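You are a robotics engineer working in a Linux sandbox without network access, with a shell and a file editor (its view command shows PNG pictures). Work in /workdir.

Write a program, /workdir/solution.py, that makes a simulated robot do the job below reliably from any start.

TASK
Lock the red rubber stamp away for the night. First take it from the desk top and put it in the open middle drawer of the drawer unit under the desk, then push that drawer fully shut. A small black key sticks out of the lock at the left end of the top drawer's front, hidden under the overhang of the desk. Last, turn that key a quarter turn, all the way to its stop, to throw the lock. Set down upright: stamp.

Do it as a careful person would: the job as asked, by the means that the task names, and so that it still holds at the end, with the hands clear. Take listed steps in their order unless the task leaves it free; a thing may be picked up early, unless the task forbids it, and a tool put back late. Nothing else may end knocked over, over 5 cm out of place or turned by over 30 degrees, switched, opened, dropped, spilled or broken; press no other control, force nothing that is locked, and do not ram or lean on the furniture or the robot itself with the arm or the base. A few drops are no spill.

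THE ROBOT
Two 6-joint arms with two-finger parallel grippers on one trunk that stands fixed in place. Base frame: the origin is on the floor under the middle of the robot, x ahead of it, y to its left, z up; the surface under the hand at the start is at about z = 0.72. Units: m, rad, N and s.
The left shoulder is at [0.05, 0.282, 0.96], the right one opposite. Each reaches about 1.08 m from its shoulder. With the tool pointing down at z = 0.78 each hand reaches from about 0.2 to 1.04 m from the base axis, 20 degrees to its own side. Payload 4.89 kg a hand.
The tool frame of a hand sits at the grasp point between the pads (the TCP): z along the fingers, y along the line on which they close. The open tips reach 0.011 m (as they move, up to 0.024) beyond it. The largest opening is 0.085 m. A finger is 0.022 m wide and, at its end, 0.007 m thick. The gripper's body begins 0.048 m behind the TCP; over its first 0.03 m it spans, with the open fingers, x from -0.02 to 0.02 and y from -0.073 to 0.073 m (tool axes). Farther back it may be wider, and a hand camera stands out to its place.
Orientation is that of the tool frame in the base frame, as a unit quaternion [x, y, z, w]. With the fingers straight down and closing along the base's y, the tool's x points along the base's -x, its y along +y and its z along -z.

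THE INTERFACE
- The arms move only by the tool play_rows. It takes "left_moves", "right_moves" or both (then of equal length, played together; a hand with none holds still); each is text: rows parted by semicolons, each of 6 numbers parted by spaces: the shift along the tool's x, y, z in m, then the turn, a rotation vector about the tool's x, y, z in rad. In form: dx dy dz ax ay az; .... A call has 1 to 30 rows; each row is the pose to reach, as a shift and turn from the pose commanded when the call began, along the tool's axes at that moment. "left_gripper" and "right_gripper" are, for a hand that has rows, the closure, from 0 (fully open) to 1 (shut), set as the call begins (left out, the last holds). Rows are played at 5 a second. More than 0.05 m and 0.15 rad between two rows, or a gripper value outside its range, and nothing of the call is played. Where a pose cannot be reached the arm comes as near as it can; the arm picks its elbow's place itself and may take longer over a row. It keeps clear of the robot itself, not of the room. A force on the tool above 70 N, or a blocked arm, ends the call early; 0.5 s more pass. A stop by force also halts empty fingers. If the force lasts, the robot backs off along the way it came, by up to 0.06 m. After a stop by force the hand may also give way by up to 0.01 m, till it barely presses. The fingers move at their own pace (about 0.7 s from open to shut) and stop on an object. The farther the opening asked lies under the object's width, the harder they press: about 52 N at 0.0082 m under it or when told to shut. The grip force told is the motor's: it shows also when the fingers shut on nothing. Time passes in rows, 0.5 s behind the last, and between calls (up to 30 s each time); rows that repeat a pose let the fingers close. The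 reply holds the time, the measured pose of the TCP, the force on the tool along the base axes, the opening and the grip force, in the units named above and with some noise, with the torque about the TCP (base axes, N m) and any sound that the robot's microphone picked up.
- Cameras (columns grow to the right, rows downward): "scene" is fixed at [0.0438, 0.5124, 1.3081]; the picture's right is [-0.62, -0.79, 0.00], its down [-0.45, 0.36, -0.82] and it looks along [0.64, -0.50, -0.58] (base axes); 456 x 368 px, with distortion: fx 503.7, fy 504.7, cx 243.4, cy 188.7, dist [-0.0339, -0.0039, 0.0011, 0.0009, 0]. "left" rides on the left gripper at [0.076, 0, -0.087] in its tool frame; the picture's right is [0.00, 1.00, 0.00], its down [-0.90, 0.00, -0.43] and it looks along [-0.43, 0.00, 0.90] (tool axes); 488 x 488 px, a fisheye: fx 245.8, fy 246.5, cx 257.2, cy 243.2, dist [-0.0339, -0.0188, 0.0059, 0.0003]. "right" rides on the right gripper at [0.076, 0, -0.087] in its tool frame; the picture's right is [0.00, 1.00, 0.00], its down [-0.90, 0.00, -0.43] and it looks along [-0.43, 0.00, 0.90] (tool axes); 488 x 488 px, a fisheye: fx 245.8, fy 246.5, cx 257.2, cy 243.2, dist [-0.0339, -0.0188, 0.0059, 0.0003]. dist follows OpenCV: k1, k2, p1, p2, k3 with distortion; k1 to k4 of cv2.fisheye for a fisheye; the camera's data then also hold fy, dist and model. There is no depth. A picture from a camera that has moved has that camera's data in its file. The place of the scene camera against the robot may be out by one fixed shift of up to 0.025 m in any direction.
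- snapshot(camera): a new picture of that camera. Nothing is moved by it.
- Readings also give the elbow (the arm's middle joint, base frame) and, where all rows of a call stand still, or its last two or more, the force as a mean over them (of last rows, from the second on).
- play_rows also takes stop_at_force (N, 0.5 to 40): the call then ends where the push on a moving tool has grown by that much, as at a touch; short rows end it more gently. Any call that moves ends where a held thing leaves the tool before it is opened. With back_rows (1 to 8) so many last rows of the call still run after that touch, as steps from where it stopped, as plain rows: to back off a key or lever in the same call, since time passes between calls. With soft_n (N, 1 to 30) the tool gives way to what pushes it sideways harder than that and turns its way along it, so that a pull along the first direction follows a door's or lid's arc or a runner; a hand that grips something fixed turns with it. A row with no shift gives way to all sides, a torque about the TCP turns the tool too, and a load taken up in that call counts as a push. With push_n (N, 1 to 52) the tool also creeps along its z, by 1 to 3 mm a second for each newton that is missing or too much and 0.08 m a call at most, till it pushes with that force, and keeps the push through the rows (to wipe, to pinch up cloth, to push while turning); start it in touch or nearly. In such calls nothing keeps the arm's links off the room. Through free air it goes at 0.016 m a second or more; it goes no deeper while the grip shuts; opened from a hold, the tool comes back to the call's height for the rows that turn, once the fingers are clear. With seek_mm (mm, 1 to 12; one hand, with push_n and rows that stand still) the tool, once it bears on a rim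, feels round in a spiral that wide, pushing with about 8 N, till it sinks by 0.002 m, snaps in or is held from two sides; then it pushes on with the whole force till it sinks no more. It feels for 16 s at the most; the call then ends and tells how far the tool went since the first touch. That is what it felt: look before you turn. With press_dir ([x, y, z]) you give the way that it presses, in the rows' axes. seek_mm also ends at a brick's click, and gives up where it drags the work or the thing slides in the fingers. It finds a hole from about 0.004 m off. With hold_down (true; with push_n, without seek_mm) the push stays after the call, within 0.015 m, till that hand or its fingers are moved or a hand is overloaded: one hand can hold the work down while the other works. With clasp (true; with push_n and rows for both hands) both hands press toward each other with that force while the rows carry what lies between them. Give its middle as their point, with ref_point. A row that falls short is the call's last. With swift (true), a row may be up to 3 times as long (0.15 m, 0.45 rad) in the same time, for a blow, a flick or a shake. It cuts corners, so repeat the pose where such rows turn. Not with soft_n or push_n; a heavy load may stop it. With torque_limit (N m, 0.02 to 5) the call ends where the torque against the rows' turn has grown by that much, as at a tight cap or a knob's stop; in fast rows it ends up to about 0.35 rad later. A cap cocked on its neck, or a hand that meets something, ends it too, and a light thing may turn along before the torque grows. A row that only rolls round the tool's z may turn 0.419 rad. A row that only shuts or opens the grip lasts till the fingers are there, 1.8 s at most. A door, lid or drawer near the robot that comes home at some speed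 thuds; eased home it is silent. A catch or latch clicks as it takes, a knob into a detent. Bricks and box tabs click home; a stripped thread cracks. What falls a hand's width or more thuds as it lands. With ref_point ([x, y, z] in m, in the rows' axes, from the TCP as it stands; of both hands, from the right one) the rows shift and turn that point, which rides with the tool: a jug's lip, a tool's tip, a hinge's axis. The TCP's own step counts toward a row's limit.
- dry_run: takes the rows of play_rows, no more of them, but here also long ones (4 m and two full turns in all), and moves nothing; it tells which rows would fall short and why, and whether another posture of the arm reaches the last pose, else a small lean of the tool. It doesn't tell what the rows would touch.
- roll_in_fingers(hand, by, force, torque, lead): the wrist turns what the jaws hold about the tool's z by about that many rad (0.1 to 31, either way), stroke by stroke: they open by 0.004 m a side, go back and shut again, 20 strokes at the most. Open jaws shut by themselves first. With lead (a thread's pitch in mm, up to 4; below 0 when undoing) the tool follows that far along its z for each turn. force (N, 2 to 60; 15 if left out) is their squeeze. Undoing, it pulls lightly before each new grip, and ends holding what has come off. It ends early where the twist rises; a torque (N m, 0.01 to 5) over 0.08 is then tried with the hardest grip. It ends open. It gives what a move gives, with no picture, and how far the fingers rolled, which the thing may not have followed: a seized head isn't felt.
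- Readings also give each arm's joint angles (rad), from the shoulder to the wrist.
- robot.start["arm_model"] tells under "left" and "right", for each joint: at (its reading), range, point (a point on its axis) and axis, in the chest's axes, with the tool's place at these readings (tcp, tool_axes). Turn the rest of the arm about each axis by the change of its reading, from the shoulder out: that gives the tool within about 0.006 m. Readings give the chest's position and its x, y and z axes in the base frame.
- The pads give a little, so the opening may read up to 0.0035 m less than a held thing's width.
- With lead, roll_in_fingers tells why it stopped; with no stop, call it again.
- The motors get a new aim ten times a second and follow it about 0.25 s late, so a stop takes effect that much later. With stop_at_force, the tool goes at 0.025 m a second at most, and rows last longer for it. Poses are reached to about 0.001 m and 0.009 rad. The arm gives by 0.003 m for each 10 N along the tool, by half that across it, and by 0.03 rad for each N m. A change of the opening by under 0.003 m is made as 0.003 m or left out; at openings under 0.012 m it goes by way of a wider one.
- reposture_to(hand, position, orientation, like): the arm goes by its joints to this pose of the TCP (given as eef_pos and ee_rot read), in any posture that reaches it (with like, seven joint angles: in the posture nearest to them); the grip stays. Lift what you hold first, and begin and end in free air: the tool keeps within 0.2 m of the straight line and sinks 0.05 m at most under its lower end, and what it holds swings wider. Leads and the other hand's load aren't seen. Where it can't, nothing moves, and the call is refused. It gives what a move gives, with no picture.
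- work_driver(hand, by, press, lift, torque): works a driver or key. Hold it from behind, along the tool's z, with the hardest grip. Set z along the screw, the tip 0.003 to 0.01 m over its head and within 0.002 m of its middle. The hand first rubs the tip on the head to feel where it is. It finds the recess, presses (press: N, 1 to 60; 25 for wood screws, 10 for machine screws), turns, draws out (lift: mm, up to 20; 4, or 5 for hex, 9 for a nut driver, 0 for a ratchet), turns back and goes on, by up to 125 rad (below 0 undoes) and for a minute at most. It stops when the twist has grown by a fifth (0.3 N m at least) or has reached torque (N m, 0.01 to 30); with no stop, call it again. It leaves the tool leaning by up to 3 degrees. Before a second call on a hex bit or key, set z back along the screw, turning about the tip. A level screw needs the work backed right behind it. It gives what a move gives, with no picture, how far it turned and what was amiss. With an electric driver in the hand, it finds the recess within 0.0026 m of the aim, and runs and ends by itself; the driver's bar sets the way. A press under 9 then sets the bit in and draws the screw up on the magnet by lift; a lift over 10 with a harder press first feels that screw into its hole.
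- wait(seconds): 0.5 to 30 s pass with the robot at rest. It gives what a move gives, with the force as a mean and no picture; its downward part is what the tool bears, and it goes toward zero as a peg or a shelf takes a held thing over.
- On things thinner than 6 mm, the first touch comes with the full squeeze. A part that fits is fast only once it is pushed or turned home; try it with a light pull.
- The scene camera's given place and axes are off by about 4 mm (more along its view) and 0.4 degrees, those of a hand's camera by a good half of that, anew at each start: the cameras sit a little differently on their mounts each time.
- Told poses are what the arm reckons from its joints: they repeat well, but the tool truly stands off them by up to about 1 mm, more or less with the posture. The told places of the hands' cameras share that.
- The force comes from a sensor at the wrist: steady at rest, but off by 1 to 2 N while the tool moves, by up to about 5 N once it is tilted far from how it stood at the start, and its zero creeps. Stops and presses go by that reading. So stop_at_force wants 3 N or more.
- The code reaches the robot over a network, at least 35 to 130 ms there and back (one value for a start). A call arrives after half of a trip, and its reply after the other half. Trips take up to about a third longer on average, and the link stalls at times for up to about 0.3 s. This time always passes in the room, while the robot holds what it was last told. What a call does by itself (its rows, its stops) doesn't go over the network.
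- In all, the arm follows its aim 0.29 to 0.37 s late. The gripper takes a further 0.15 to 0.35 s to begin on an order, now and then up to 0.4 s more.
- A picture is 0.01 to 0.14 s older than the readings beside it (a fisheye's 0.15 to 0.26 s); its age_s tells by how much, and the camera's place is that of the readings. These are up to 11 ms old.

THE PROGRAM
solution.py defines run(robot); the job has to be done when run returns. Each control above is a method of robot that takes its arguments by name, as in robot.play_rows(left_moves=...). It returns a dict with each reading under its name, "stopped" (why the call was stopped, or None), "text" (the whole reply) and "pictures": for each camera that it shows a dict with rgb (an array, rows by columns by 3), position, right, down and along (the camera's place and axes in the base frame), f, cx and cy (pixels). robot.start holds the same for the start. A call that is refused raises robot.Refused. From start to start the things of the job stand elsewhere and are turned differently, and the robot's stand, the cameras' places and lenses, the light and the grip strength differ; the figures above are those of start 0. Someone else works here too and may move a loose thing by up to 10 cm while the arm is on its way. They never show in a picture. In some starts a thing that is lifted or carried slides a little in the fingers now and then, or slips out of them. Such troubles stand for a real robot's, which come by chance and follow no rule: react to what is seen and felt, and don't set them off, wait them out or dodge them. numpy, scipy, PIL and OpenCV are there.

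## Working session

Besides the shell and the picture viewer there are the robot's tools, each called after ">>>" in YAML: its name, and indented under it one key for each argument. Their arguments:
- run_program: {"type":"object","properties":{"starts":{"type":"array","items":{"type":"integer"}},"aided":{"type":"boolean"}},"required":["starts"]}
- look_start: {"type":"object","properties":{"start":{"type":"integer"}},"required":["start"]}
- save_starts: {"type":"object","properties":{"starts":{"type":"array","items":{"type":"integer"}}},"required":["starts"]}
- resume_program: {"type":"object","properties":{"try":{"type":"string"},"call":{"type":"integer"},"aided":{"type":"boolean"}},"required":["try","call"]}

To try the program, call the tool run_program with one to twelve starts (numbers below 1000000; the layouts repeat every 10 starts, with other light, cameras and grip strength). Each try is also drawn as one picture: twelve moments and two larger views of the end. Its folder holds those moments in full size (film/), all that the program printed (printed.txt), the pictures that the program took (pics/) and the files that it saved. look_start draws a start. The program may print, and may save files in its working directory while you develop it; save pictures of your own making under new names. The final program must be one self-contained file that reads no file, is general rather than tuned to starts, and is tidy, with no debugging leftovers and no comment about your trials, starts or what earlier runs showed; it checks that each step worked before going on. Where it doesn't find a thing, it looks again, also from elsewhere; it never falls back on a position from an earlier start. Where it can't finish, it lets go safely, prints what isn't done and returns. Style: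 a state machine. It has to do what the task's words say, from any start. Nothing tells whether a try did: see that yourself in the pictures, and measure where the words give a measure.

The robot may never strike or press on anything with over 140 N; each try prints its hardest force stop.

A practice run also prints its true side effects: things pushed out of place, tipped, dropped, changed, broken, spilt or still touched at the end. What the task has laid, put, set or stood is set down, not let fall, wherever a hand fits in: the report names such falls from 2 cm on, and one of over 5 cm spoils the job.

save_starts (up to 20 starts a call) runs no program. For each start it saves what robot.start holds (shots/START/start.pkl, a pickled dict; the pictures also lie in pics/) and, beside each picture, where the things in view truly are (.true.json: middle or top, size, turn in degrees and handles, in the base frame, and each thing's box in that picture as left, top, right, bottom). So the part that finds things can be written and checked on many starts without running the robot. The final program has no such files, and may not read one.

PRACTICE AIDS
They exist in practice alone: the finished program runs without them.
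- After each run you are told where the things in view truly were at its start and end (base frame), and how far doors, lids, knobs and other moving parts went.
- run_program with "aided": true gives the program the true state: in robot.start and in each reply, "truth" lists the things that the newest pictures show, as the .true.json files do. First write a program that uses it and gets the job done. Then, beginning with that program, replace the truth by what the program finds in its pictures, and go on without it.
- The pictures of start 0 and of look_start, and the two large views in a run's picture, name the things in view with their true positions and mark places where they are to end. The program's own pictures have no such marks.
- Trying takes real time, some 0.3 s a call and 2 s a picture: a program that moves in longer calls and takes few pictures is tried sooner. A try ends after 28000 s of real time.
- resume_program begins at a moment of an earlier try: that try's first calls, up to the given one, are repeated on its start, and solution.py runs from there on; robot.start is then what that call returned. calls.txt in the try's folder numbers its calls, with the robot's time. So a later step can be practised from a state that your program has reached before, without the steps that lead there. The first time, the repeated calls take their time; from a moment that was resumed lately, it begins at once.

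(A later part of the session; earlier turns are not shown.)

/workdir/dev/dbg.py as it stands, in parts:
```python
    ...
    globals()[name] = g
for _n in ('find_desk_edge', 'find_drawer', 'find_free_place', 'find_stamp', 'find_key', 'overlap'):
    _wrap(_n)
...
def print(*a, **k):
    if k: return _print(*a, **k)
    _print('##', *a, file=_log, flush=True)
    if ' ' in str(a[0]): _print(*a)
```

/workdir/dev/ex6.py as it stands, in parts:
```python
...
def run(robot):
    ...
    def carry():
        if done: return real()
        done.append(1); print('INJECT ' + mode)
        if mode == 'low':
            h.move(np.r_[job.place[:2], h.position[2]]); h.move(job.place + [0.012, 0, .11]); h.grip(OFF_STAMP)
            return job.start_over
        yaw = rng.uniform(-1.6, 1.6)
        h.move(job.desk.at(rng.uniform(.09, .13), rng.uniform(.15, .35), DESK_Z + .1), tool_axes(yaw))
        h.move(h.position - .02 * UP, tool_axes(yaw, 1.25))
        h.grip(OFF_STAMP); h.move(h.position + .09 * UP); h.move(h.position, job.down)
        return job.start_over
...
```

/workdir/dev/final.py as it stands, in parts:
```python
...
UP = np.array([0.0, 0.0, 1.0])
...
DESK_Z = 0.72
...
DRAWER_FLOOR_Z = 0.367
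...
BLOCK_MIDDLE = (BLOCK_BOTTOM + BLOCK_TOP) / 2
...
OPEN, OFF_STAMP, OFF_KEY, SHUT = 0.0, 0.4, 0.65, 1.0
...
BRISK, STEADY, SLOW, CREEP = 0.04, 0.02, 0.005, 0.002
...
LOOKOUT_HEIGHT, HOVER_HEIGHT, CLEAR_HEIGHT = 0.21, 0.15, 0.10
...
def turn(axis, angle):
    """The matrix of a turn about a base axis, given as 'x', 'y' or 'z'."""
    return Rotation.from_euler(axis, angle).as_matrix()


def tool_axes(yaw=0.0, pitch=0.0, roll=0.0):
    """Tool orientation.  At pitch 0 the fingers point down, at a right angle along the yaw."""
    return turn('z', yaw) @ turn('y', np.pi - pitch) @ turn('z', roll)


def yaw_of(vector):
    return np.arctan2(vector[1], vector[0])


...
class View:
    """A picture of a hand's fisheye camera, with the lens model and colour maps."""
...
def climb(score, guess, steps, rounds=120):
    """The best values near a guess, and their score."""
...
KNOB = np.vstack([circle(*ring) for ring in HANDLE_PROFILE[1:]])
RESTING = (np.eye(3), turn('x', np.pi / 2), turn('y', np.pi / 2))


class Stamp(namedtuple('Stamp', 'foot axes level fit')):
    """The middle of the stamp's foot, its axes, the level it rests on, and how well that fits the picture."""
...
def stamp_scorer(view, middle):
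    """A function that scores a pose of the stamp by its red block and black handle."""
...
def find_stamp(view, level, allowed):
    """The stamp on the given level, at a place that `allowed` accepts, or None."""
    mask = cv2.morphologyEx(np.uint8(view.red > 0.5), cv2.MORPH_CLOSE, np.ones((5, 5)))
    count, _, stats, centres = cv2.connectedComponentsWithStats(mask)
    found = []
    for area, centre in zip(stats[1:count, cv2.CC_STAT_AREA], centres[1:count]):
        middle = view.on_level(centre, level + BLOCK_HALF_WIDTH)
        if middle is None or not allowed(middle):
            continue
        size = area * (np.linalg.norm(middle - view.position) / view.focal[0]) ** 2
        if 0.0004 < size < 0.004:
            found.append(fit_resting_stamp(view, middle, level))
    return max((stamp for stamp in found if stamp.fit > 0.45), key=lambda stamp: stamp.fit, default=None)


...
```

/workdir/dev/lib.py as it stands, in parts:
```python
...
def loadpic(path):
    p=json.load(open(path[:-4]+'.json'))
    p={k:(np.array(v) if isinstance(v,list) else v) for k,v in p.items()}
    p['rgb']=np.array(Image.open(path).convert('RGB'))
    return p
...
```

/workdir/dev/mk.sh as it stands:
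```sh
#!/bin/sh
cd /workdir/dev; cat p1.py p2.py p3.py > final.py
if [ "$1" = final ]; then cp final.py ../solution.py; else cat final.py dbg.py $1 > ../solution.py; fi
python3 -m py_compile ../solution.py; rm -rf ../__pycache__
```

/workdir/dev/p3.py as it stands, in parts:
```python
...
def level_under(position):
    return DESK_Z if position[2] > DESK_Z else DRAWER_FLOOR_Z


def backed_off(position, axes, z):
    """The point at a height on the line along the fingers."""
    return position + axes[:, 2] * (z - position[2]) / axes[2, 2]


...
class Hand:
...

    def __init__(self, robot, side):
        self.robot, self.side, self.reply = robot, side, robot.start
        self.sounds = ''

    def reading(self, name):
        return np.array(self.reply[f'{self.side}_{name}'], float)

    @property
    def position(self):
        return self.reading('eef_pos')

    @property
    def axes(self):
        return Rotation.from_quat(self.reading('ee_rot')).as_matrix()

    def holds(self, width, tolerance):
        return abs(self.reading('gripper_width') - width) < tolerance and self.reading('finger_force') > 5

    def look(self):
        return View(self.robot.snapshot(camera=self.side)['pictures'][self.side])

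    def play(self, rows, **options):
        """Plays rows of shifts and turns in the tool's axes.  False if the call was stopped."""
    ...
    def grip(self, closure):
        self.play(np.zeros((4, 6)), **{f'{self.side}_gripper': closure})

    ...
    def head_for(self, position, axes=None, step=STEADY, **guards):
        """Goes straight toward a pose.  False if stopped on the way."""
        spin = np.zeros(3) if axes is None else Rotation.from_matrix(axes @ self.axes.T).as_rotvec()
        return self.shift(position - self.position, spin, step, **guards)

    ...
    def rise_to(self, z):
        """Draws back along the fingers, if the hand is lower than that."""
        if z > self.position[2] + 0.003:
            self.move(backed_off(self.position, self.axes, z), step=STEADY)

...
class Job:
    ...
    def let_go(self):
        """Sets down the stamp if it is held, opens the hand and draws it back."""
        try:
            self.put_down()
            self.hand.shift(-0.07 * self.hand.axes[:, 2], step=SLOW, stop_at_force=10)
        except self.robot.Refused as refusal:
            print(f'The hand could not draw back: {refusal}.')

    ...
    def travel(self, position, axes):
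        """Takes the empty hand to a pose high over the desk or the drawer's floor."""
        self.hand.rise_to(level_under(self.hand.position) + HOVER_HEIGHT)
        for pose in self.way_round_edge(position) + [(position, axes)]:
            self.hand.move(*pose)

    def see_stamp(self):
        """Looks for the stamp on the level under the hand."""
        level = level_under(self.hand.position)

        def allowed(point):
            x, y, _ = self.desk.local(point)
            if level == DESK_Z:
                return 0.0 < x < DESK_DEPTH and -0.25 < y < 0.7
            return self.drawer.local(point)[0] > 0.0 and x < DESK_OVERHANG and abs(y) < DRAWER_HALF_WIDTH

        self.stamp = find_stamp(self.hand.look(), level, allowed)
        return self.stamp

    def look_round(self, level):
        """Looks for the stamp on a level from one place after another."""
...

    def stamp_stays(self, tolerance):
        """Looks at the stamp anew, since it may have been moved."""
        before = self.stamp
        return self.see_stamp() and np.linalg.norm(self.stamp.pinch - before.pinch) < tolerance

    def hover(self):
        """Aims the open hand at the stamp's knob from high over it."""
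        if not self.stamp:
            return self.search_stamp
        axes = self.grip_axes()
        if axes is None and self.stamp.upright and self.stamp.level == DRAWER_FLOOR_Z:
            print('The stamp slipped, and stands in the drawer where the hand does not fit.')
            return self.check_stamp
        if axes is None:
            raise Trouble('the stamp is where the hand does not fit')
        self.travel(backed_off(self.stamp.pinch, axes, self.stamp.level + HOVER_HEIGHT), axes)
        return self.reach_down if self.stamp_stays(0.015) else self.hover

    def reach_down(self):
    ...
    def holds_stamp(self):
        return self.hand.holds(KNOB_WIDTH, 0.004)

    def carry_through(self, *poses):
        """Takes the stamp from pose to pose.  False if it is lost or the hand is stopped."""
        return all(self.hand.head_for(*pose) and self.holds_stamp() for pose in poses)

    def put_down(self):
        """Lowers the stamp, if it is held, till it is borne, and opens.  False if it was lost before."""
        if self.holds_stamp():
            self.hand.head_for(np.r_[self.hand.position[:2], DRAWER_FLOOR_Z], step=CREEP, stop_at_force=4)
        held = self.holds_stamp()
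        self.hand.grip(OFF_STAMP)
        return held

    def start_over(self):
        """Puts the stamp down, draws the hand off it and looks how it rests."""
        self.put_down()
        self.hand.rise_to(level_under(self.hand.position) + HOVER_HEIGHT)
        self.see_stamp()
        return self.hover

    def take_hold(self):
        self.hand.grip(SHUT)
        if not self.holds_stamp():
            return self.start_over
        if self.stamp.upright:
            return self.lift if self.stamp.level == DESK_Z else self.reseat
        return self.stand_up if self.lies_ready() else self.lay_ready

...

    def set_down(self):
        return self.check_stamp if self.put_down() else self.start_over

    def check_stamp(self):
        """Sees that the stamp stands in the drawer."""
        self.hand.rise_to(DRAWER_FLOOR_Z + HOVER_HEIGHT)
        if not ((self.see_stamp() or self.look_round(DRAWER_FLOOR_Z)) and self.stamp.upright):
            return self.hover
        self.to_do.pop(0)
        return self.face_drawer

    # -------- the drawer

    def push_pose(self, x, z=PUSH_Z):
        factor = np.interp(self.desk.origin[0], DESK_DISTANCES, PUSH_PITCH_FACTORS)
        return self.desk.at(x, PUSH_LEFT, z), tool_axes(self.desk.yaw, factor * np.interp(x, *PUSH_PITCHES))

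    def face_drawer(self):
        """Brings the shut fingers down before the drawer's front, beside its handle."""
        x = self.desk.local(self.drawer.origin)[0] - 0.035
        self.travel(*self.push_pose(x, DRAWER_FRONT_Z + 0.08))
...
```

```bash
cd /workdir/dev && python3 - <<'E'
def rep(s,a,b):
    assert s.count(a)==1,(s.count(a),a)
    return s.replace(a,b)
p=open('p1.py').read()
p=rep(p,'''    return max((stamp for stamp in found if stamp.fit > 0.45), key=lambda stamp: stamp.fit, default=None)
''','''    best = max(found, key=lambda stamp: stamp.fit, default=None)
    return best if best and best.fit > LEAST_STAMP_FIT else None


def track_stamp(view, stamp, reach):
    """The stamp, if it shows within reach of a known pose and rests as it did, or None."""
    score = stamp_scorer(view, stamp.foot + BLOCK_MIDDLE * stamp.handle)
    shift, fit = climb(lambda xy: score(stamp.foot + np.r_[xy, 0.0], stamp.axes), (0.0, 0.0), (0.003, 0.003))
    if fit < LEAST_STAMP_FIT or np.linalg.norm(shift) > reach:
        return None
    return stamp._replace(foot=stamp.foot + np.r_[shift, 0.0], fit=fit)
''')
p=rep(p,'''RESTING = (np.eye(3), turn('x', np.pi / 2), turn('y', np.pi / 2))
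''','''RESTING = (np.eye(3), turn('x', np.pi / 2), turn('y', np.pi / 2))
LEAST_STAMP_FIT = 0.45
''')
open('p1.py','w').write(p)

q=open('p3.py').read()
q=rep(q,'''    def holds(self, width, tolerance):
        return abs(self.reading('gripper_width') - width) < tolerance and self.reading('finger_force') > 5
''','''    @property
    def loaded(self):
        """Whether the fingers press on something between them."""
        return self.reading('gripper_width') > 0.003 and self.reading('finger_force') > 5

    def holds(self, width, tolerance):
        return self.loaded and abs(self.reading('gripper_width') - width) < tolerance
''')
q=rep(q,'''            self.put_down()
            self.hand.shift(-0.07''','''            if self.holds_stamp():
                self.put_down()
            self.hand.grip(OFF_STAMP)
            self.hand.shift(-0.07''')
q=rep(q,'''    def see_stamp(self):
        """Looks for the stamp on the level under the hand."""
''','''    def see_stamp(self, view=None):
        """Looks for the stamp on the level under the hand."""
''')
q=rep(q,"find_stamp(self.hand.look(), level, allowed)","find_stamp(view or self.hand.look(), level, allowed)")
q=rep(q,'''    def stamp_stays(self, tolerance):
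        """Looks at the stamp anew, since it may have been moved."""
        before = self.stamp
        return self.see_stamp() and np.linalg.norm(self.stamp.pinch - before.pinch) < tolerance
''','''    def stamp_stays(self, reach):
        """Whether the stamp shows where it is expected.  If not, it is looked for in the whole picture."""
        view = self.hand.look()
        tracked = track_stamp(view, self.stamp, reach)
        self.stamp = tracked or self.see_stamp(view)
        return tracked is not None
''')
q=rep(q,'''        """Aims the open hand at the stamp's knob from high over it."""''','''        """Aims the open hand at the stamp's knob from high over it, till two looks agree."""''')
q=rep(q,'''        self.travel(backed_off(self.stamp.pinch, axes, self.stamp.level + HOVER_HEIGHT), axes)
        return self.reach_down if self.stamp_stays(0.015) else self.hover
''','''        aim = self.stamp.pinch
        self.travel(backed_off(aim, axes, self.stamp.level + HOVER_HEIGHT), axes)
        agreed = self.see_stamp() and np.linalg.norm(self.stamp.pinch - aim) < 0.015
        return self.reach_down if agreed else self.hover
''')
i=q.index('    def put_down'); j=q.index('    def take_hold')
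q=q[:i]+'''    def put_down(self):
        """Lowers what the fingers hold till it is borne, and opens them.  False if they turn out empty."""
        if self.hand.loaded:
            self.hand.head_for(np.r_[self.hand.position[:2], DRAWER_FLOOR_Z], step=CREEP, stop_at_force=4)
        if not self.hand.loaded:
            return False
        self.hand.grip(OFF_STAMP)
        return True

    def start_over(self):
        """Puts the stamp down if it is still held, draws the hand off and looks how it rests."""
        opened = self.put_down()
        self.hand.rise_to(level_under(self.hand.position) + HOVER_HEIGHT)
        if not opened:
            self.hand.grip(OFF_STAMP)
        self.see_stamp()
        return self.hover

'''+q[j:]
i=q.index('    def set_down'); j=q.index('    # -------- the drawer\n')
q=q[:i]+'''    def set_down(self):
        if not self.put_down():
            return self.start_over
        self.stamp = self.stamp._replace(foot=np.r_[self.hand.position[:2], DRAWER_FLOOR_Z], level=DRAWER_FLOOR_Z)
        return self.check_stamp

    def check_stamp(self):
        """Sees that the stamp stands in the drawer."""
        self.hand.rise_to(DRAWER_FLOOR_Z + HOVER_HEIGHT)
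        seen = self.stamp_stays(0.008) or self.stamp or self.look_round(DRAWER_FLOOR_Z)
        if not (seen and self.stamp.upright):
            return self.hover
        self.to_do.pop(0)
        return self.face_drawer

'''+q[j:]
open('p3.py','w').write(q)
d=open('dbg.py').read()
d=rep(d,"'find_stamp', ","'find_stamp', 'track_stamp', ")
open('dbg.py','w').write(d)
e=open('ex6.py').read()
i=e.index("        yaw = rng.uniform(-1.6, 1.6)"); j=e.index("        return job.start_over\n    def lay_ready")
e=e[:i]+'''        yaw = rng.choice([-1, 1]) * np.pi / 2 + rng.uniform(-.3, .3)
        at = job.desk.at(rng.uniform(.07, .1), .2 if yaw > 0 else .42, DESK_Z + .077)
        if job.carry_through((at, tool_axes(yaw)), (at, tool_axes(yaw, -1.2))):
            job.put_down(); h.head_for(h.position + .11 * UP); h.head_for(h.position, job.down)
        else: done.pop()
'''+e[j:]
open('ex6.py','w').write(e)
E
./mk.sh ex6.py
cat > t15.py <<'E'
# does tracking wrongly confirm a stamp that has toppled or been nudged?
import glob,re,numpy as np
from lib import loadpic
import final as F
for d,lv in (('../runs/014_start0',.367),('../runs/012_start3',.367),('../runs/012_start8',.367)):
    f=sorted(glob.glob(d+'/pics/*left.png'))[-1 if '012' in d else -2]; v=F.View(loadpic(f)); S=F.find_stamp(v,lv,lambda p:True)
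    out=[]
    for name,c in (('block',S.foot+F.BLOCK_MIDDLE*S.handle),('tipped from',S.foot-.017*S.handle)):
        r=[F.track_stamp(v,F.Stamp(np.r_[c[:2],lv],F.turn('z',F.yaw_of(S.handle)+a),lv,1),.008) for a in (0,np.pi/2)]
        out.append((name,[x and round(float(x.fit),2) for x in r]))
    print(f,S.upright,round(S.fit,2),out)
E
python3 t15.py
```

```text
../runs/014_start0/pics/127_left.png False 0.9 [('block', [None, None]), ('tipped from', [None, None])]
../runs/012_start3/pics/048_left.png False 0.62 [('block', [None, 0.59]), ('tipped from', [None, None])]
../runs/012_start8/pics/034_left.png False 0.88 [('block', [None, None]), ('tipped from', [None, None])]
```

>>> run_program:
  starts: [0,3,4,6,8]
  aided: true

```text
start 0: the program ran to its end; ended at 186 s after 110 calls; force stops 0; side effects: stamp paid tipped; picture: runs/015_start0/film.png
truly, at the start (base frame, m): paid stamp middle [0.796, 0.066, 0.753], turned -45.0 degrees; inside of the pedestal middle drawer top [0.678, -0.1, 0.367], turned -90.0 degrees; pedestal middle drawer middle [0.658, -0.1, 0.397], slid to 0.34 (shut 0.0, open 0.36); pedestal key middle [0.788, 0.063, 0.517], turned to 0.0 degrees (shut 0.0, open 90.0); inkjet printer power key middle [0.993, -0.262, 0.949], slid to -0.0 (shut 0.0, open 0.002); printer head cleaning key middle [0.989, -0.392, 0.936], slid to -0.0 (shut 0.0, open 0.002); inkjet printer copy key middle [0.998, -0.392, 0.966], slid to -0.0 (shut 0.0, open 0.002); printer paper cassette middle [1.066, -0.232, 0.786], slid to 0.0 (shut 0.0, open 0.3); black tank cap middle [1.049, 0.082, 0.853], turned -90.0 degrees; card game box middle [1.032, 0.232, 0.733], turned -81.0 degrees; memo sheet middle [1.025, 0.224, 0.72],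 its own corners [[0.963, 0.293, 0.72], [0.978, 0.143, 0.72], [1.088, 0.155, 0.721], [1.072, 0.304, 0.72]], 100% lying open; black ink tank middle [1.049, 0.082, 0.809], turned -90.0 degrees; desk telephone speaker key middle [1.052, 0.409, 0.757], slid to -0.0 (shut 0.0, open 0.002); frilled cloth trim middle [1.026, 0.437, 0.732]; yellow ink tank middle [1.093, 0.082, 0.809], turned -90.0 degrees; desk telephone hash key middle [1.048, 0.436, 0.755], slid to -0.0 (shut 0.0, open 0.002)
truly, at the end (base frame, m): paid stamp middle [0.621, -0.041, 0.383], turned 69.0 degrees; inside of the pedestal middle drawer top [0.679, -0.1, 0.367], turned -90.0 degrees; pedestal middle drawer middle [0.658, -0.1, 0.397], slid to 0.3395 (shut 0.0, open 0.36); pedestal key middle [0.788, 0.063, 0.517], turned to 0.0 degrees (shut 0.0, open 90.0); well done stamp middle [0.689, 0.0, 0.401], turned -90.0 degrees; tape roll middle [0.579, -0.12, 0.376], turned -90.0 degrees; tape roll middle [0.759, -0.12, 0.376], turned -90.0 degrees; tape roll middle [0.668, -0.205, 0.376], turned -90.0 degrees; pedestal top drawer middle [1.008, -0.1, 0.504], slid to 0.0 (shut 0.0, open 0.36); desk fan vanes middle [0.236, -0.704, 0.825], turned to 0.0 degrees (shut 0.0, open 180.0)
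truly, parts that move: pedestal middle drawer slides from 0 (shut) to 360 (open) mm: 340 at the start, 339.5 to 340 on the way, 339.5 at the end; pedestal key turns from 0 (shut) to 90 (open) degrees: 0 at the start, 0 to 0 on the way, 0 at the end; inkjet printer power key slides from 0 (shut) to 2 (open) mm: -0 at the start, -0 to -0 on the way, -0 at the end; printer head cleaning key slides from 0 (shut) to 2 (open) mm: -0 at the start, -0 to -0 on the way, -0 at the end; inkjet printer copy key slides from 0 (shut) to 2 (open) mm: -0 at the start, -0 to -0 on the way, -0 at the end; printer paper cassette slides from 0 (shut) to 300 (open) mm: 0 at the start, 0 to 0 on the way, 0 at the end; desk telephone speaker key slides from 0 (shut) to 2 (open) mm: -0 at the start, -0 to -0 on the way, -0 at the end; desk telephone hash key slides from 0 (shut) to 2 (open) mm: -0 at the start, -0 to -0 on the way, -0 at the end
INJECT drawer
INJECT lay in drawer
Giving up: the step hover keeps failing.  Not done: stand the stamp in the drawer; shut the drawer; turn the key.

start 3: the program ran to its end; ended at 74 s after 41 calls; force stops 0; side effects: stamp paid tipped; picture: runs/015_start3/film.png
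truly, at the start (base frame, m): paid stamp middle [0.781, 0.066, 0.753], turned 152.0 degrees; inside of the pedestal middle drawer top [0.628, -0.1, 0.367], turned -90.0 degrees; pedestal middle drawer middle [0.608, -0.1, 0.397], slid to 0.34 (shut 0.0, open 0.36); pedestal key middle [0.738, 0.063, 0.517], turned to 0.0 degrees (shut 0.0, open 90.0); inkjet printer power key middle [0.943, -0.262, 0.949], slid to -0.0 (shut 0.0, open 0.002); printer head cleaning key middle [0.939, -0.392, 0.936], slid to -0.0 (shut 0.0, open 0.002); inkjet printer copy key middle [0.948, -0.392, 0.966], slid to -0.0 (shut 0.0, open 0.002); frilled cloth trim middle [0.976, 0.437, 0.732]; desk telephone speaker key middle [1.002, 0.409, 0.757], slid to -0.0 (shut 0.0, open 0.002); desk telephone hash key middle [0.998, 0.436, 0.755], slid to -0.0 (shut 0.0, open 0.002); card game box middle [0.982, 0.232, 0.733], turned -81.0 degrees; desk telephone zero key middle [0.998, 0.456, 0.755], slid to -0.0 (shut 0.0, open 0.002); memo sheet middle [0.975, 0.224, 0.72], its own corners [[0.913, 0.293, 0.72], [0.928, 0.143, 0.72], [1.038, 0.155, 0.721], [1.022, 0.304, 0.72]], 100% lying open; desk telephone star key middle [0.998, 0.476, 0.755], slid to -0.0 (shut 0.0, open 0.002); desk telephone nine key middle [1.015, 0.436, 0.762], slid to -0.0 (shut 0.0, open 0.002); computer mouse middle [0.885, 0.617, 0.739], turned -28.0 degrees
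truly, at the end (base frame, m): paid stamp middle [0.65, 0.167, 0.742], turned -7.0 degrees; inside of the pedestal middle drawer top [0.628, -0.1, 0.367], turned -90.0 degrees; pedestal middle drawer middle [0.608, -0.1, 0.397], slid to 0.34 (shut 0.0, open 0.36); pedestal key middle [0.738, 0.063, 0.517], turned to 0.0 degrees (shut 0.0, open 90.0); black tank cap middle [0.999, 0.082, 0.853], turned -90.0 degrees; black ink tank middle [0.999, 0.082, 0.809], turned -90.0 degrees; card game box middle [0.982, 0.232, 0.733], turned -81.0 degrees; memo sheet middle [0.975, 0.224, 0.72], its own corners [[0.913, 0.293, 0.72], [0.928, 0.143, 0.72], [1.038, 0.155, 0.721], [1.022, 0.304, 0.72]], 100% lying open; yellow tank cap middle [1.043, 0.082, 0.853], turned -90.0 degrees; yellow ink tank middle [1.043, 0.082, 0.809], turned -90.0 degrees; cyan tank cap middle [1.087, 0.082, 0.853], turned -90.0 degrees; ink tank block middle [1.065, 0.082, 0.801], turned -90.0 degrees; cyan ink tank middle [1.087, 0.082, 0.809], turned -90.0 degrees; printer head cleaning key middle [0.939, -0.392, 0.936], slid to -0.0 (shut 0.0, open 0.002)
truly, parts that move: pedestal middle drawer slides from 0 (shut) to 360 (open) mm: 340 at the start, 340 to 340 on the way, 340 at the end; pedestal key turns from 0 (shut) to 90 (open) degrees: 0 at the start, 0 to 0 on the way, 0 at the end; inkjet printer power key slides from 0 (shut) to 2 (open) mm: -0 at the start, -0 to -0 on the way, -0 at the end; printer head cleaning key slides from 0 (shut) to 2 (open) mm: -0 at the start, -0 to -0 on the way, -0 at the end; inkjet printer copy key slides from 0 (shut) to 2 (open) mm: -0 at the start, -0 to -0 on the way, -0 at the end; desk telephone speaker key slides from 0 (shut) to 2 (open)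 mm: -0 at the start, -0 to -0 on the way, -0 at the end; desk telephone hash key slides from 0 (shut) to 2 (open) mm: -0 at the start, -0 to -0 on the way, -0 at the end; desk telephone zero key slides from 0 (shut) to 2 (open) mm: -0 at the start, -0 to -0 on the way, -0 at the end
INJECT desk
Giving up: the hand cannot reach its place.  Not done: stand the stamp in the drawer; shut the drawer; turn the key.

start 4: the program ran to its end; ended at 52 s after 38 calls; force stops 0; side effects: none; picture: runs/015_start4/film.png
truly, at the start (base frame, m): paid stamp middle [0.756, 0.123, 0.753], turned 79.0 degrees; inside of the pedestal middle drawer top [0.678, -0.1, 0.367], turned -90.0 degrees; pedestal middle drawer middle [0.658, -0.1, 0.397], slid to 0.34 (shut 0.0, open 0.36); pedestal key middle [0.788, 0.063, 0.517], turned to 0.0 degrees (shut 0.0, open 90.0); card game box middle [1.032, 0.232, 0.733], turned -81.0 degrees; memo sheet middle [1.025, 0.224, 0.72], its own corners [[0.963, 0.293, 0.72], [0.978, 0.143, 0.72], [1.088, 0.155, 0.721], [1.072, 0.304, 0.72]], 100% lying open; frilled cloth trim middle [1.026, 0.437, 0.732]; desk telephone speaker key middle [1.052, 0.409, 0.757], slid to -0.0 (shut 0.0, open 0.002); desk telephone hash key middle [1.048, 0.436, 0.755], slid to -0.0 (shut 0.0, open 0.002)
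truly, at the end (base frame, m): paid stamp middle [0.571, -0.021, 0.401], turned 83.0 degrees; inside of the pedestal middle drawer top [0.678, -0.1, 0.367], turned -90.0 degrees; pedestal middle drawer middle [0.658, -0.1, 0.397], slid to 0.34 (shut 0.0, open 0.36); pedestal key middle [0.788, 0.063, 0.517], turned to 0.0 degrees (shut 0.0, open 90.0); tape roll middle [0.578, -0.12, 0.376], turned -90.0 degrees; well done stamp middle [0.688, 0.0, 0.401], turned -90.0 degrees; tape roll middle [0.668, -0.205, 0.376], turned -90.0 degrees; tape roll middle [0.758, -0.12, 0.376], turned -90.0 degrees; desk fan vanes middle [0.236, -0.704, 0.825], turned to 0.0 degrees (shut 0.0, open 180.0); pedestal top drawer middle [1.008, -0.1, 0.504], slid to 0.0 (shut 0.0, open 0.36)
truly, parts that move: pedestal middle drawer slides from 0 (shut) to 360 (open) mm: 340 at the start, 340 to 340 on the way, 340 at the end; pedestal key turns from 0 (shut) to 90 (open) degrees: 0 at the start, 0 to 0 on the way, 0 at the end; desk telephone speaker key slides from 0 (shut) to 2 (open) mm: -0 at the start, -0 to -0 on the way, -0 at the end; desk telephone hash key slides from 0 (shut) to 2 (open) mm: -0 at the start, -0 to -0 on the way, -0 at the end; inkjet printer power key slides from 0 (shut) to 2 (open) mm: -0 at the start, -0 to -0 on the way, -0 at the end; desk telephone nine key slides from 0 (shut) to 2 (open) mm: -0 at the start, -0 to -0 on the way, -0 at the end; printer paper cassette slides from 0 (shut) to 300 (open) mm: 0 at the start, 0 to 0 on the way, 0 at the end; pedestal top drawer slides from 0 (shut) to 360 (open) mm: 0 at the start, 0 to 0 on the way, 0 at the end
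INJECT low
The stamp is locked away.

start 6: the program ran to its end; ended at 157 s after 83 calls; force stops 0; side effects: stamp paid tipped; picture: runs/015_start6/film.png
truly, at the start (base frame, m): paid stamp middle [0.629, -0.01, 0.753], turned -163.0 degrees; inside of the pedestal middle drawer top [0.578, -0.1, 0.367], turned -90.0 degrees; pedestal middle drawer middle [0.558, -0.1, 0.397], slid to 0.34 (shut 0.0, open 0.36); pedestal key middle [0.688, 0.063, 0.517], turned to 0.0 degrees (shut 0.0, open 90.0); printer head cleaning key middle [0.889, -0.392, 0.936], slid to -0.0 (shut 0.0, open 0.002); inkjet printer power key middle [0.893, -0.262, 0.949], slid to -0.0 (shut 0.0, open 0.002); inkjet printer copy key middle [0.898, -0.392, 0.966], slid to -0.0 (shut 0.0, open 0.002); card game box middle [0.932, 0.232, 0.733], turned -81.0 degrees; memo sheet middle [0.925, 0.224, 0.72], its own corners [[0.863, 0.293, 0.72], [0.878, 0.143, 0.72], [0.988, 0.155, 0.721], [0.972, 0.304, 0.72]], 100% lying open; black ink tank middle [0.949, 0.082, 0.809], turned -90.0 degrees; desk telephone speaker key middle [0.952, 0.409, 0.757], slid to -0.0 (shut 0.0, open 0.002); yellow ink tank middle [0.993, 0.082, 0.809], turned -90.0 degrees; frilled cloth trim middle [0.926, 0.437, 0.732]; desk telephone hash key middle [0.948, 0.436, 0.755], slid to -0.0 (shut 0.0, open 0.002); printer paper cassette middle [0.966, -0.232, 0.786], slid to 0.0 (shut 0.0, open 0.3); desk telephone nine key middle [0.965, 0.436, 0.762], slid to -0.0 (shut 0.0, open 0.002)
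truly, at the end (base frame, m): paid stamp middle [0.632, 0.326, 0.742], turned -96.0 degrees; inside of the pedestal middle drawer top [0.578, -0.1, 0.367], turned -90.0 degrees; pedestal middle drawer middle [0.558, -0.1, 0.397], slid to 0.34 (shut 0.0, open 0.36); pedestal key middle [0.688, 0.063, 0.517], turned to 0.0 degrees (shut 0.0, open 90.0); card game box middle [0.932, 0.232, 0.733], turned -81.0 degrees; printer head cleaning key middle [0.889, -0.392, 0.936], slid to -0.0 (shut 0.0, open 0.002); memo sheet middle [0.925, 0.224, 0.72], its own corners [[0.863, 0.293, 0.72], [0.878, 0.143, 0.72], [0.988, 0.155, 0.721], [0.972, 0.304, 0.72]], 100% lying open; inkjet printer copy key middle [0.898, -0.392, 0.966], slid to -0.0 (shut 0.0, open 0.002); frilled cloth trim middle [0.926, 0.437, 0.732]; desk telephone hash key middle [0.948, 0.436, 0.755], slid to -0.0 (shut 0.0, open 0.002); desk telephone zero key middle [0.948, 0.456, 0.755], slid to -0.0 (shut 0.0, open 0.002); black tank cap middle [0.949, 0.082, 0.853], turned -90.0 degrees; desk telephone nine key middle [0.965, 0.436, 0.762], slid to -0.0 (shut 0.0, open 0.002); desk telephone star key middle [0.948, 0.476, 0.755], slid to -0.0 (shut 0.0, open 0.002); inkjet printer power key middle [0.893, -0.262, 0.949], slid to -0.0 (shut 0.0, open 0.002); desk telephone eight key middle [0.965, 0.456, 0.762], slid to -0.0 (shut 0.0, open 0.002)
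truly, parts that move: pedestal middle drawer slides from 0 (shut) to 360 (open) mm: 340 at the start, 340 to 340 on the way, 340 at the end; pedestal key turns from 0 (shut) to 90 (open) degrees: 0 at the start, 0 to 0 on the way, 0 at the end; printer head cleaning key slides from 0 (shut) to 2 (open) mm: -0 at the start, -0 to -0 on the way, -0 at the end; inkjet printer power key slides from 0 (shut) to 2 (open) mm: -0 at the start, -0 to -0 on the way, -0 at the end; inkjet printer copy key slides from 0 (shut) to 2 (open) mm: -0 at the start, -0 to -0 on the way, -0 at the end; desk telephone speaker key slides from 0 (shut) to 2 (open) mm: -0 at the start, -0 to -0 on the way, -0 at the end; desk telephone hash key slides from 0 (shut) to 2 (open) mm: -0 at the start, -0 to -0 on the way, -0 at the end; printer paper cassette slides from 0 (shut) to 300 (open) mm: 0 at the start, 0 to 0 on the way, 0 at the end
INJECT desk
Giving up: the step hover keeps failing.  Not done: stand the stamp in the drawer; shut the drawer; turn the key.

start 8: the program ran to its end; ended at 116 s after 65 calls; force stops 0; side effects: stamp paid tipped; stamp paid was dropped, not set down; paid stamp was let fall 9 cm into its place; picture: runs/015_start8/film.png
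truly, at the start (base frame, m): paid stamp middle [0.63, -0.139, 0.753], turned 41.0 degrees; inside of the pedestal middle drawer top [0.578, -0.2, 0.367], turned -90.0 degrees; pedestal middle drawer middle [0.558, -0.2, 0.397], slid to 0.34 (shut 0.0, open 0.36); pedestal key middle [0.688, -0.037, 0.517], turned to 0.0 degrees (shut 0.0, open 90.0); inkjet printer power key middle [0.893, -0.362, 0.949], slid to -0.0 (shut 0.0, open 0.002); printer head cleaning key middle [0.889, -0.492, 0.936], slid to -0.0 (shut 0.0, open 0.002); inkjet printer copy key middle [0.898, -0.492, 0.966], slid to -0.0 (shut 0.0, open 0.002); black tank cap middle [0.949, -0.018, 0.853], turned -90.0 degrees; black ink tank middle [0.949, -0.018, 0.809], turned -90.0 degrees; card game box middle [0.932, 0.132, 0.733], turned -81.0 degrees; memo sheet middle [0.925, 0.124, 0.72], its own corners [[0.862, 0.193, 0.72], [0.878, 0.044, 0.72], [0.988, 0.055, 0.721], [0.972, 0.204, 0.72]], 100% lying open; yellow tank cap middle [0.993, -0.018, 0.853], turned -90.0 degrees
truly, at the end (base frame, m): paid stamp middle [0.439, -0.075, 0.389], turned -140.0 degrees; inside of the pedestal middle drawer top [0.578, -0.2, 0.367], turned -90.0 degrees; pedestal middle drawer middle [0.558, -0.2, 0.397], slid to 0.34 (shut 0.0, open 0.36); pedestal key middle [0.688, -0.037, 0.517], turned to 0.0 degrees (shut 0.0, open 90.0); tape roll middle [0.478, -0.22, 0.376], turned -90.0 degrees; well done stamp middle [0.588, -0.1, 0.401], turned -90.0 degrees; tape roll middle [0.568, -0.305, 0.376], turned -90.0 degrees; tape roll middle [0.658, -0.22, 0.376], turned -90.0 degrees; inkjet printer power key middle [0.893, -0.362, 0.949], slid to -0.0 (shut 0.0, open 0.002); printer head cleaning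 key middle [0.889, -0.492, 0.936], slid to -0.0 (shut 0.0, open 0.002); inkjet printer copy key middle [0.898, -0.492, 0.966], slid to -0.0 (shut 0.0, open 0.002)
truly, parts that move: pedestal middle drawer slides from 0 (shut) to 360 (open) mm: 340 at the start, 340 to 340 on the way, 340 at the end; pedestal key turns from 0 (shut) to 90 (open) degrees: 0 at the start, 0 to 0 on the way, 0 at the end; inkjet printer power key slides from 0 (shut) to 2 (open) mm: -0 at the start, -0 to -0 on the way, -0 at the end; printer head cleaning key slides from 0 (shut) to 2 (open) mm: -0 at the start, -0 to -0 on the way, -0 at the end; inkjet printer copy key slides from 0 (shut) to 2 (open) mm: -0 at the start, -0 to -0 on the way, -0 at the end; printer paper cassette slides from 0 (shut) to 300 (open) mm: 0 at the start, 0 to 0 on the way, 0 at the end; pedestal top drawer slides from 0 (shut) to 360 (open) mm: 0 at the start, 0 to 0 on the way, 0 at the end
INJECT drawer
INJECT lay in drawer
Giving up: the stamp is where the hand does not fit.  Not done: stand the stamp in the drawer; shut the drawer; turn the key.
```

```bash
cd /workdir && ls dev runs | head -100 && cat dev/mk.sh && wc -l dev/p1.py dev/p2.py dev/p3.py
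```

```text
dev:
a.py
base.py
dbg.py
ex1.py
ex2.py
ex3.py
ex4.py
ex5.py
ex6.py
final.py
gr.py
kin.py
lib.py
mk.sh
mont.py
p1.py
p12.py
p1_old.py
p2.py
p3.py
p3_old.py
rep.py
rep2.py
t1.py
t10.py
t11.py
t12.py
t13.py
t14.py
t15.py
t2.py
t3.py
t4.py
t5.py
t6.py
t7.py
t8.py
t9.py

runs:
002_start8
003_start0
004_start0
005_start0
006_start1
006_start10
006_start11
006_start12
006_start2
006_start3
006_start4
006_start5
006_start6
006_start7
006_start8
006_start9
007_start0
007_start2
007_start6
007_start8
008_start6
009_start3
009_start5
009_start6
009_start7
009_start8
009_start9
010_start8
011_start20
011_start21
011_start22
011_start23
011_start24
011_start25
011_start26
011_start27
011_start28
011_start29
011_start36
011_start38
012_start0
012_start1
012_start2
012_start3
012_start6
012_start8
013_start100
013_start101
013_start102
013_start103
013_start104
013_start105
013_start106
013_start107
013_start108
013_start109
013_start110
013_start111
014_start0
#!/bin/sh
cd /workdir/dev; cat p1.py p2.py p3.py > final.py
if [ "$1" = final ]; then cp final.py ../solution.py; else cat final.py dbg.py $1 > ../solution.py; fi
python3 -m py_compile ../solution.py; rm -rf ../__pycache__
  357 dev/p1.py
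   43 dev/p2.py
  512 dev/p3.py
  912 total
```

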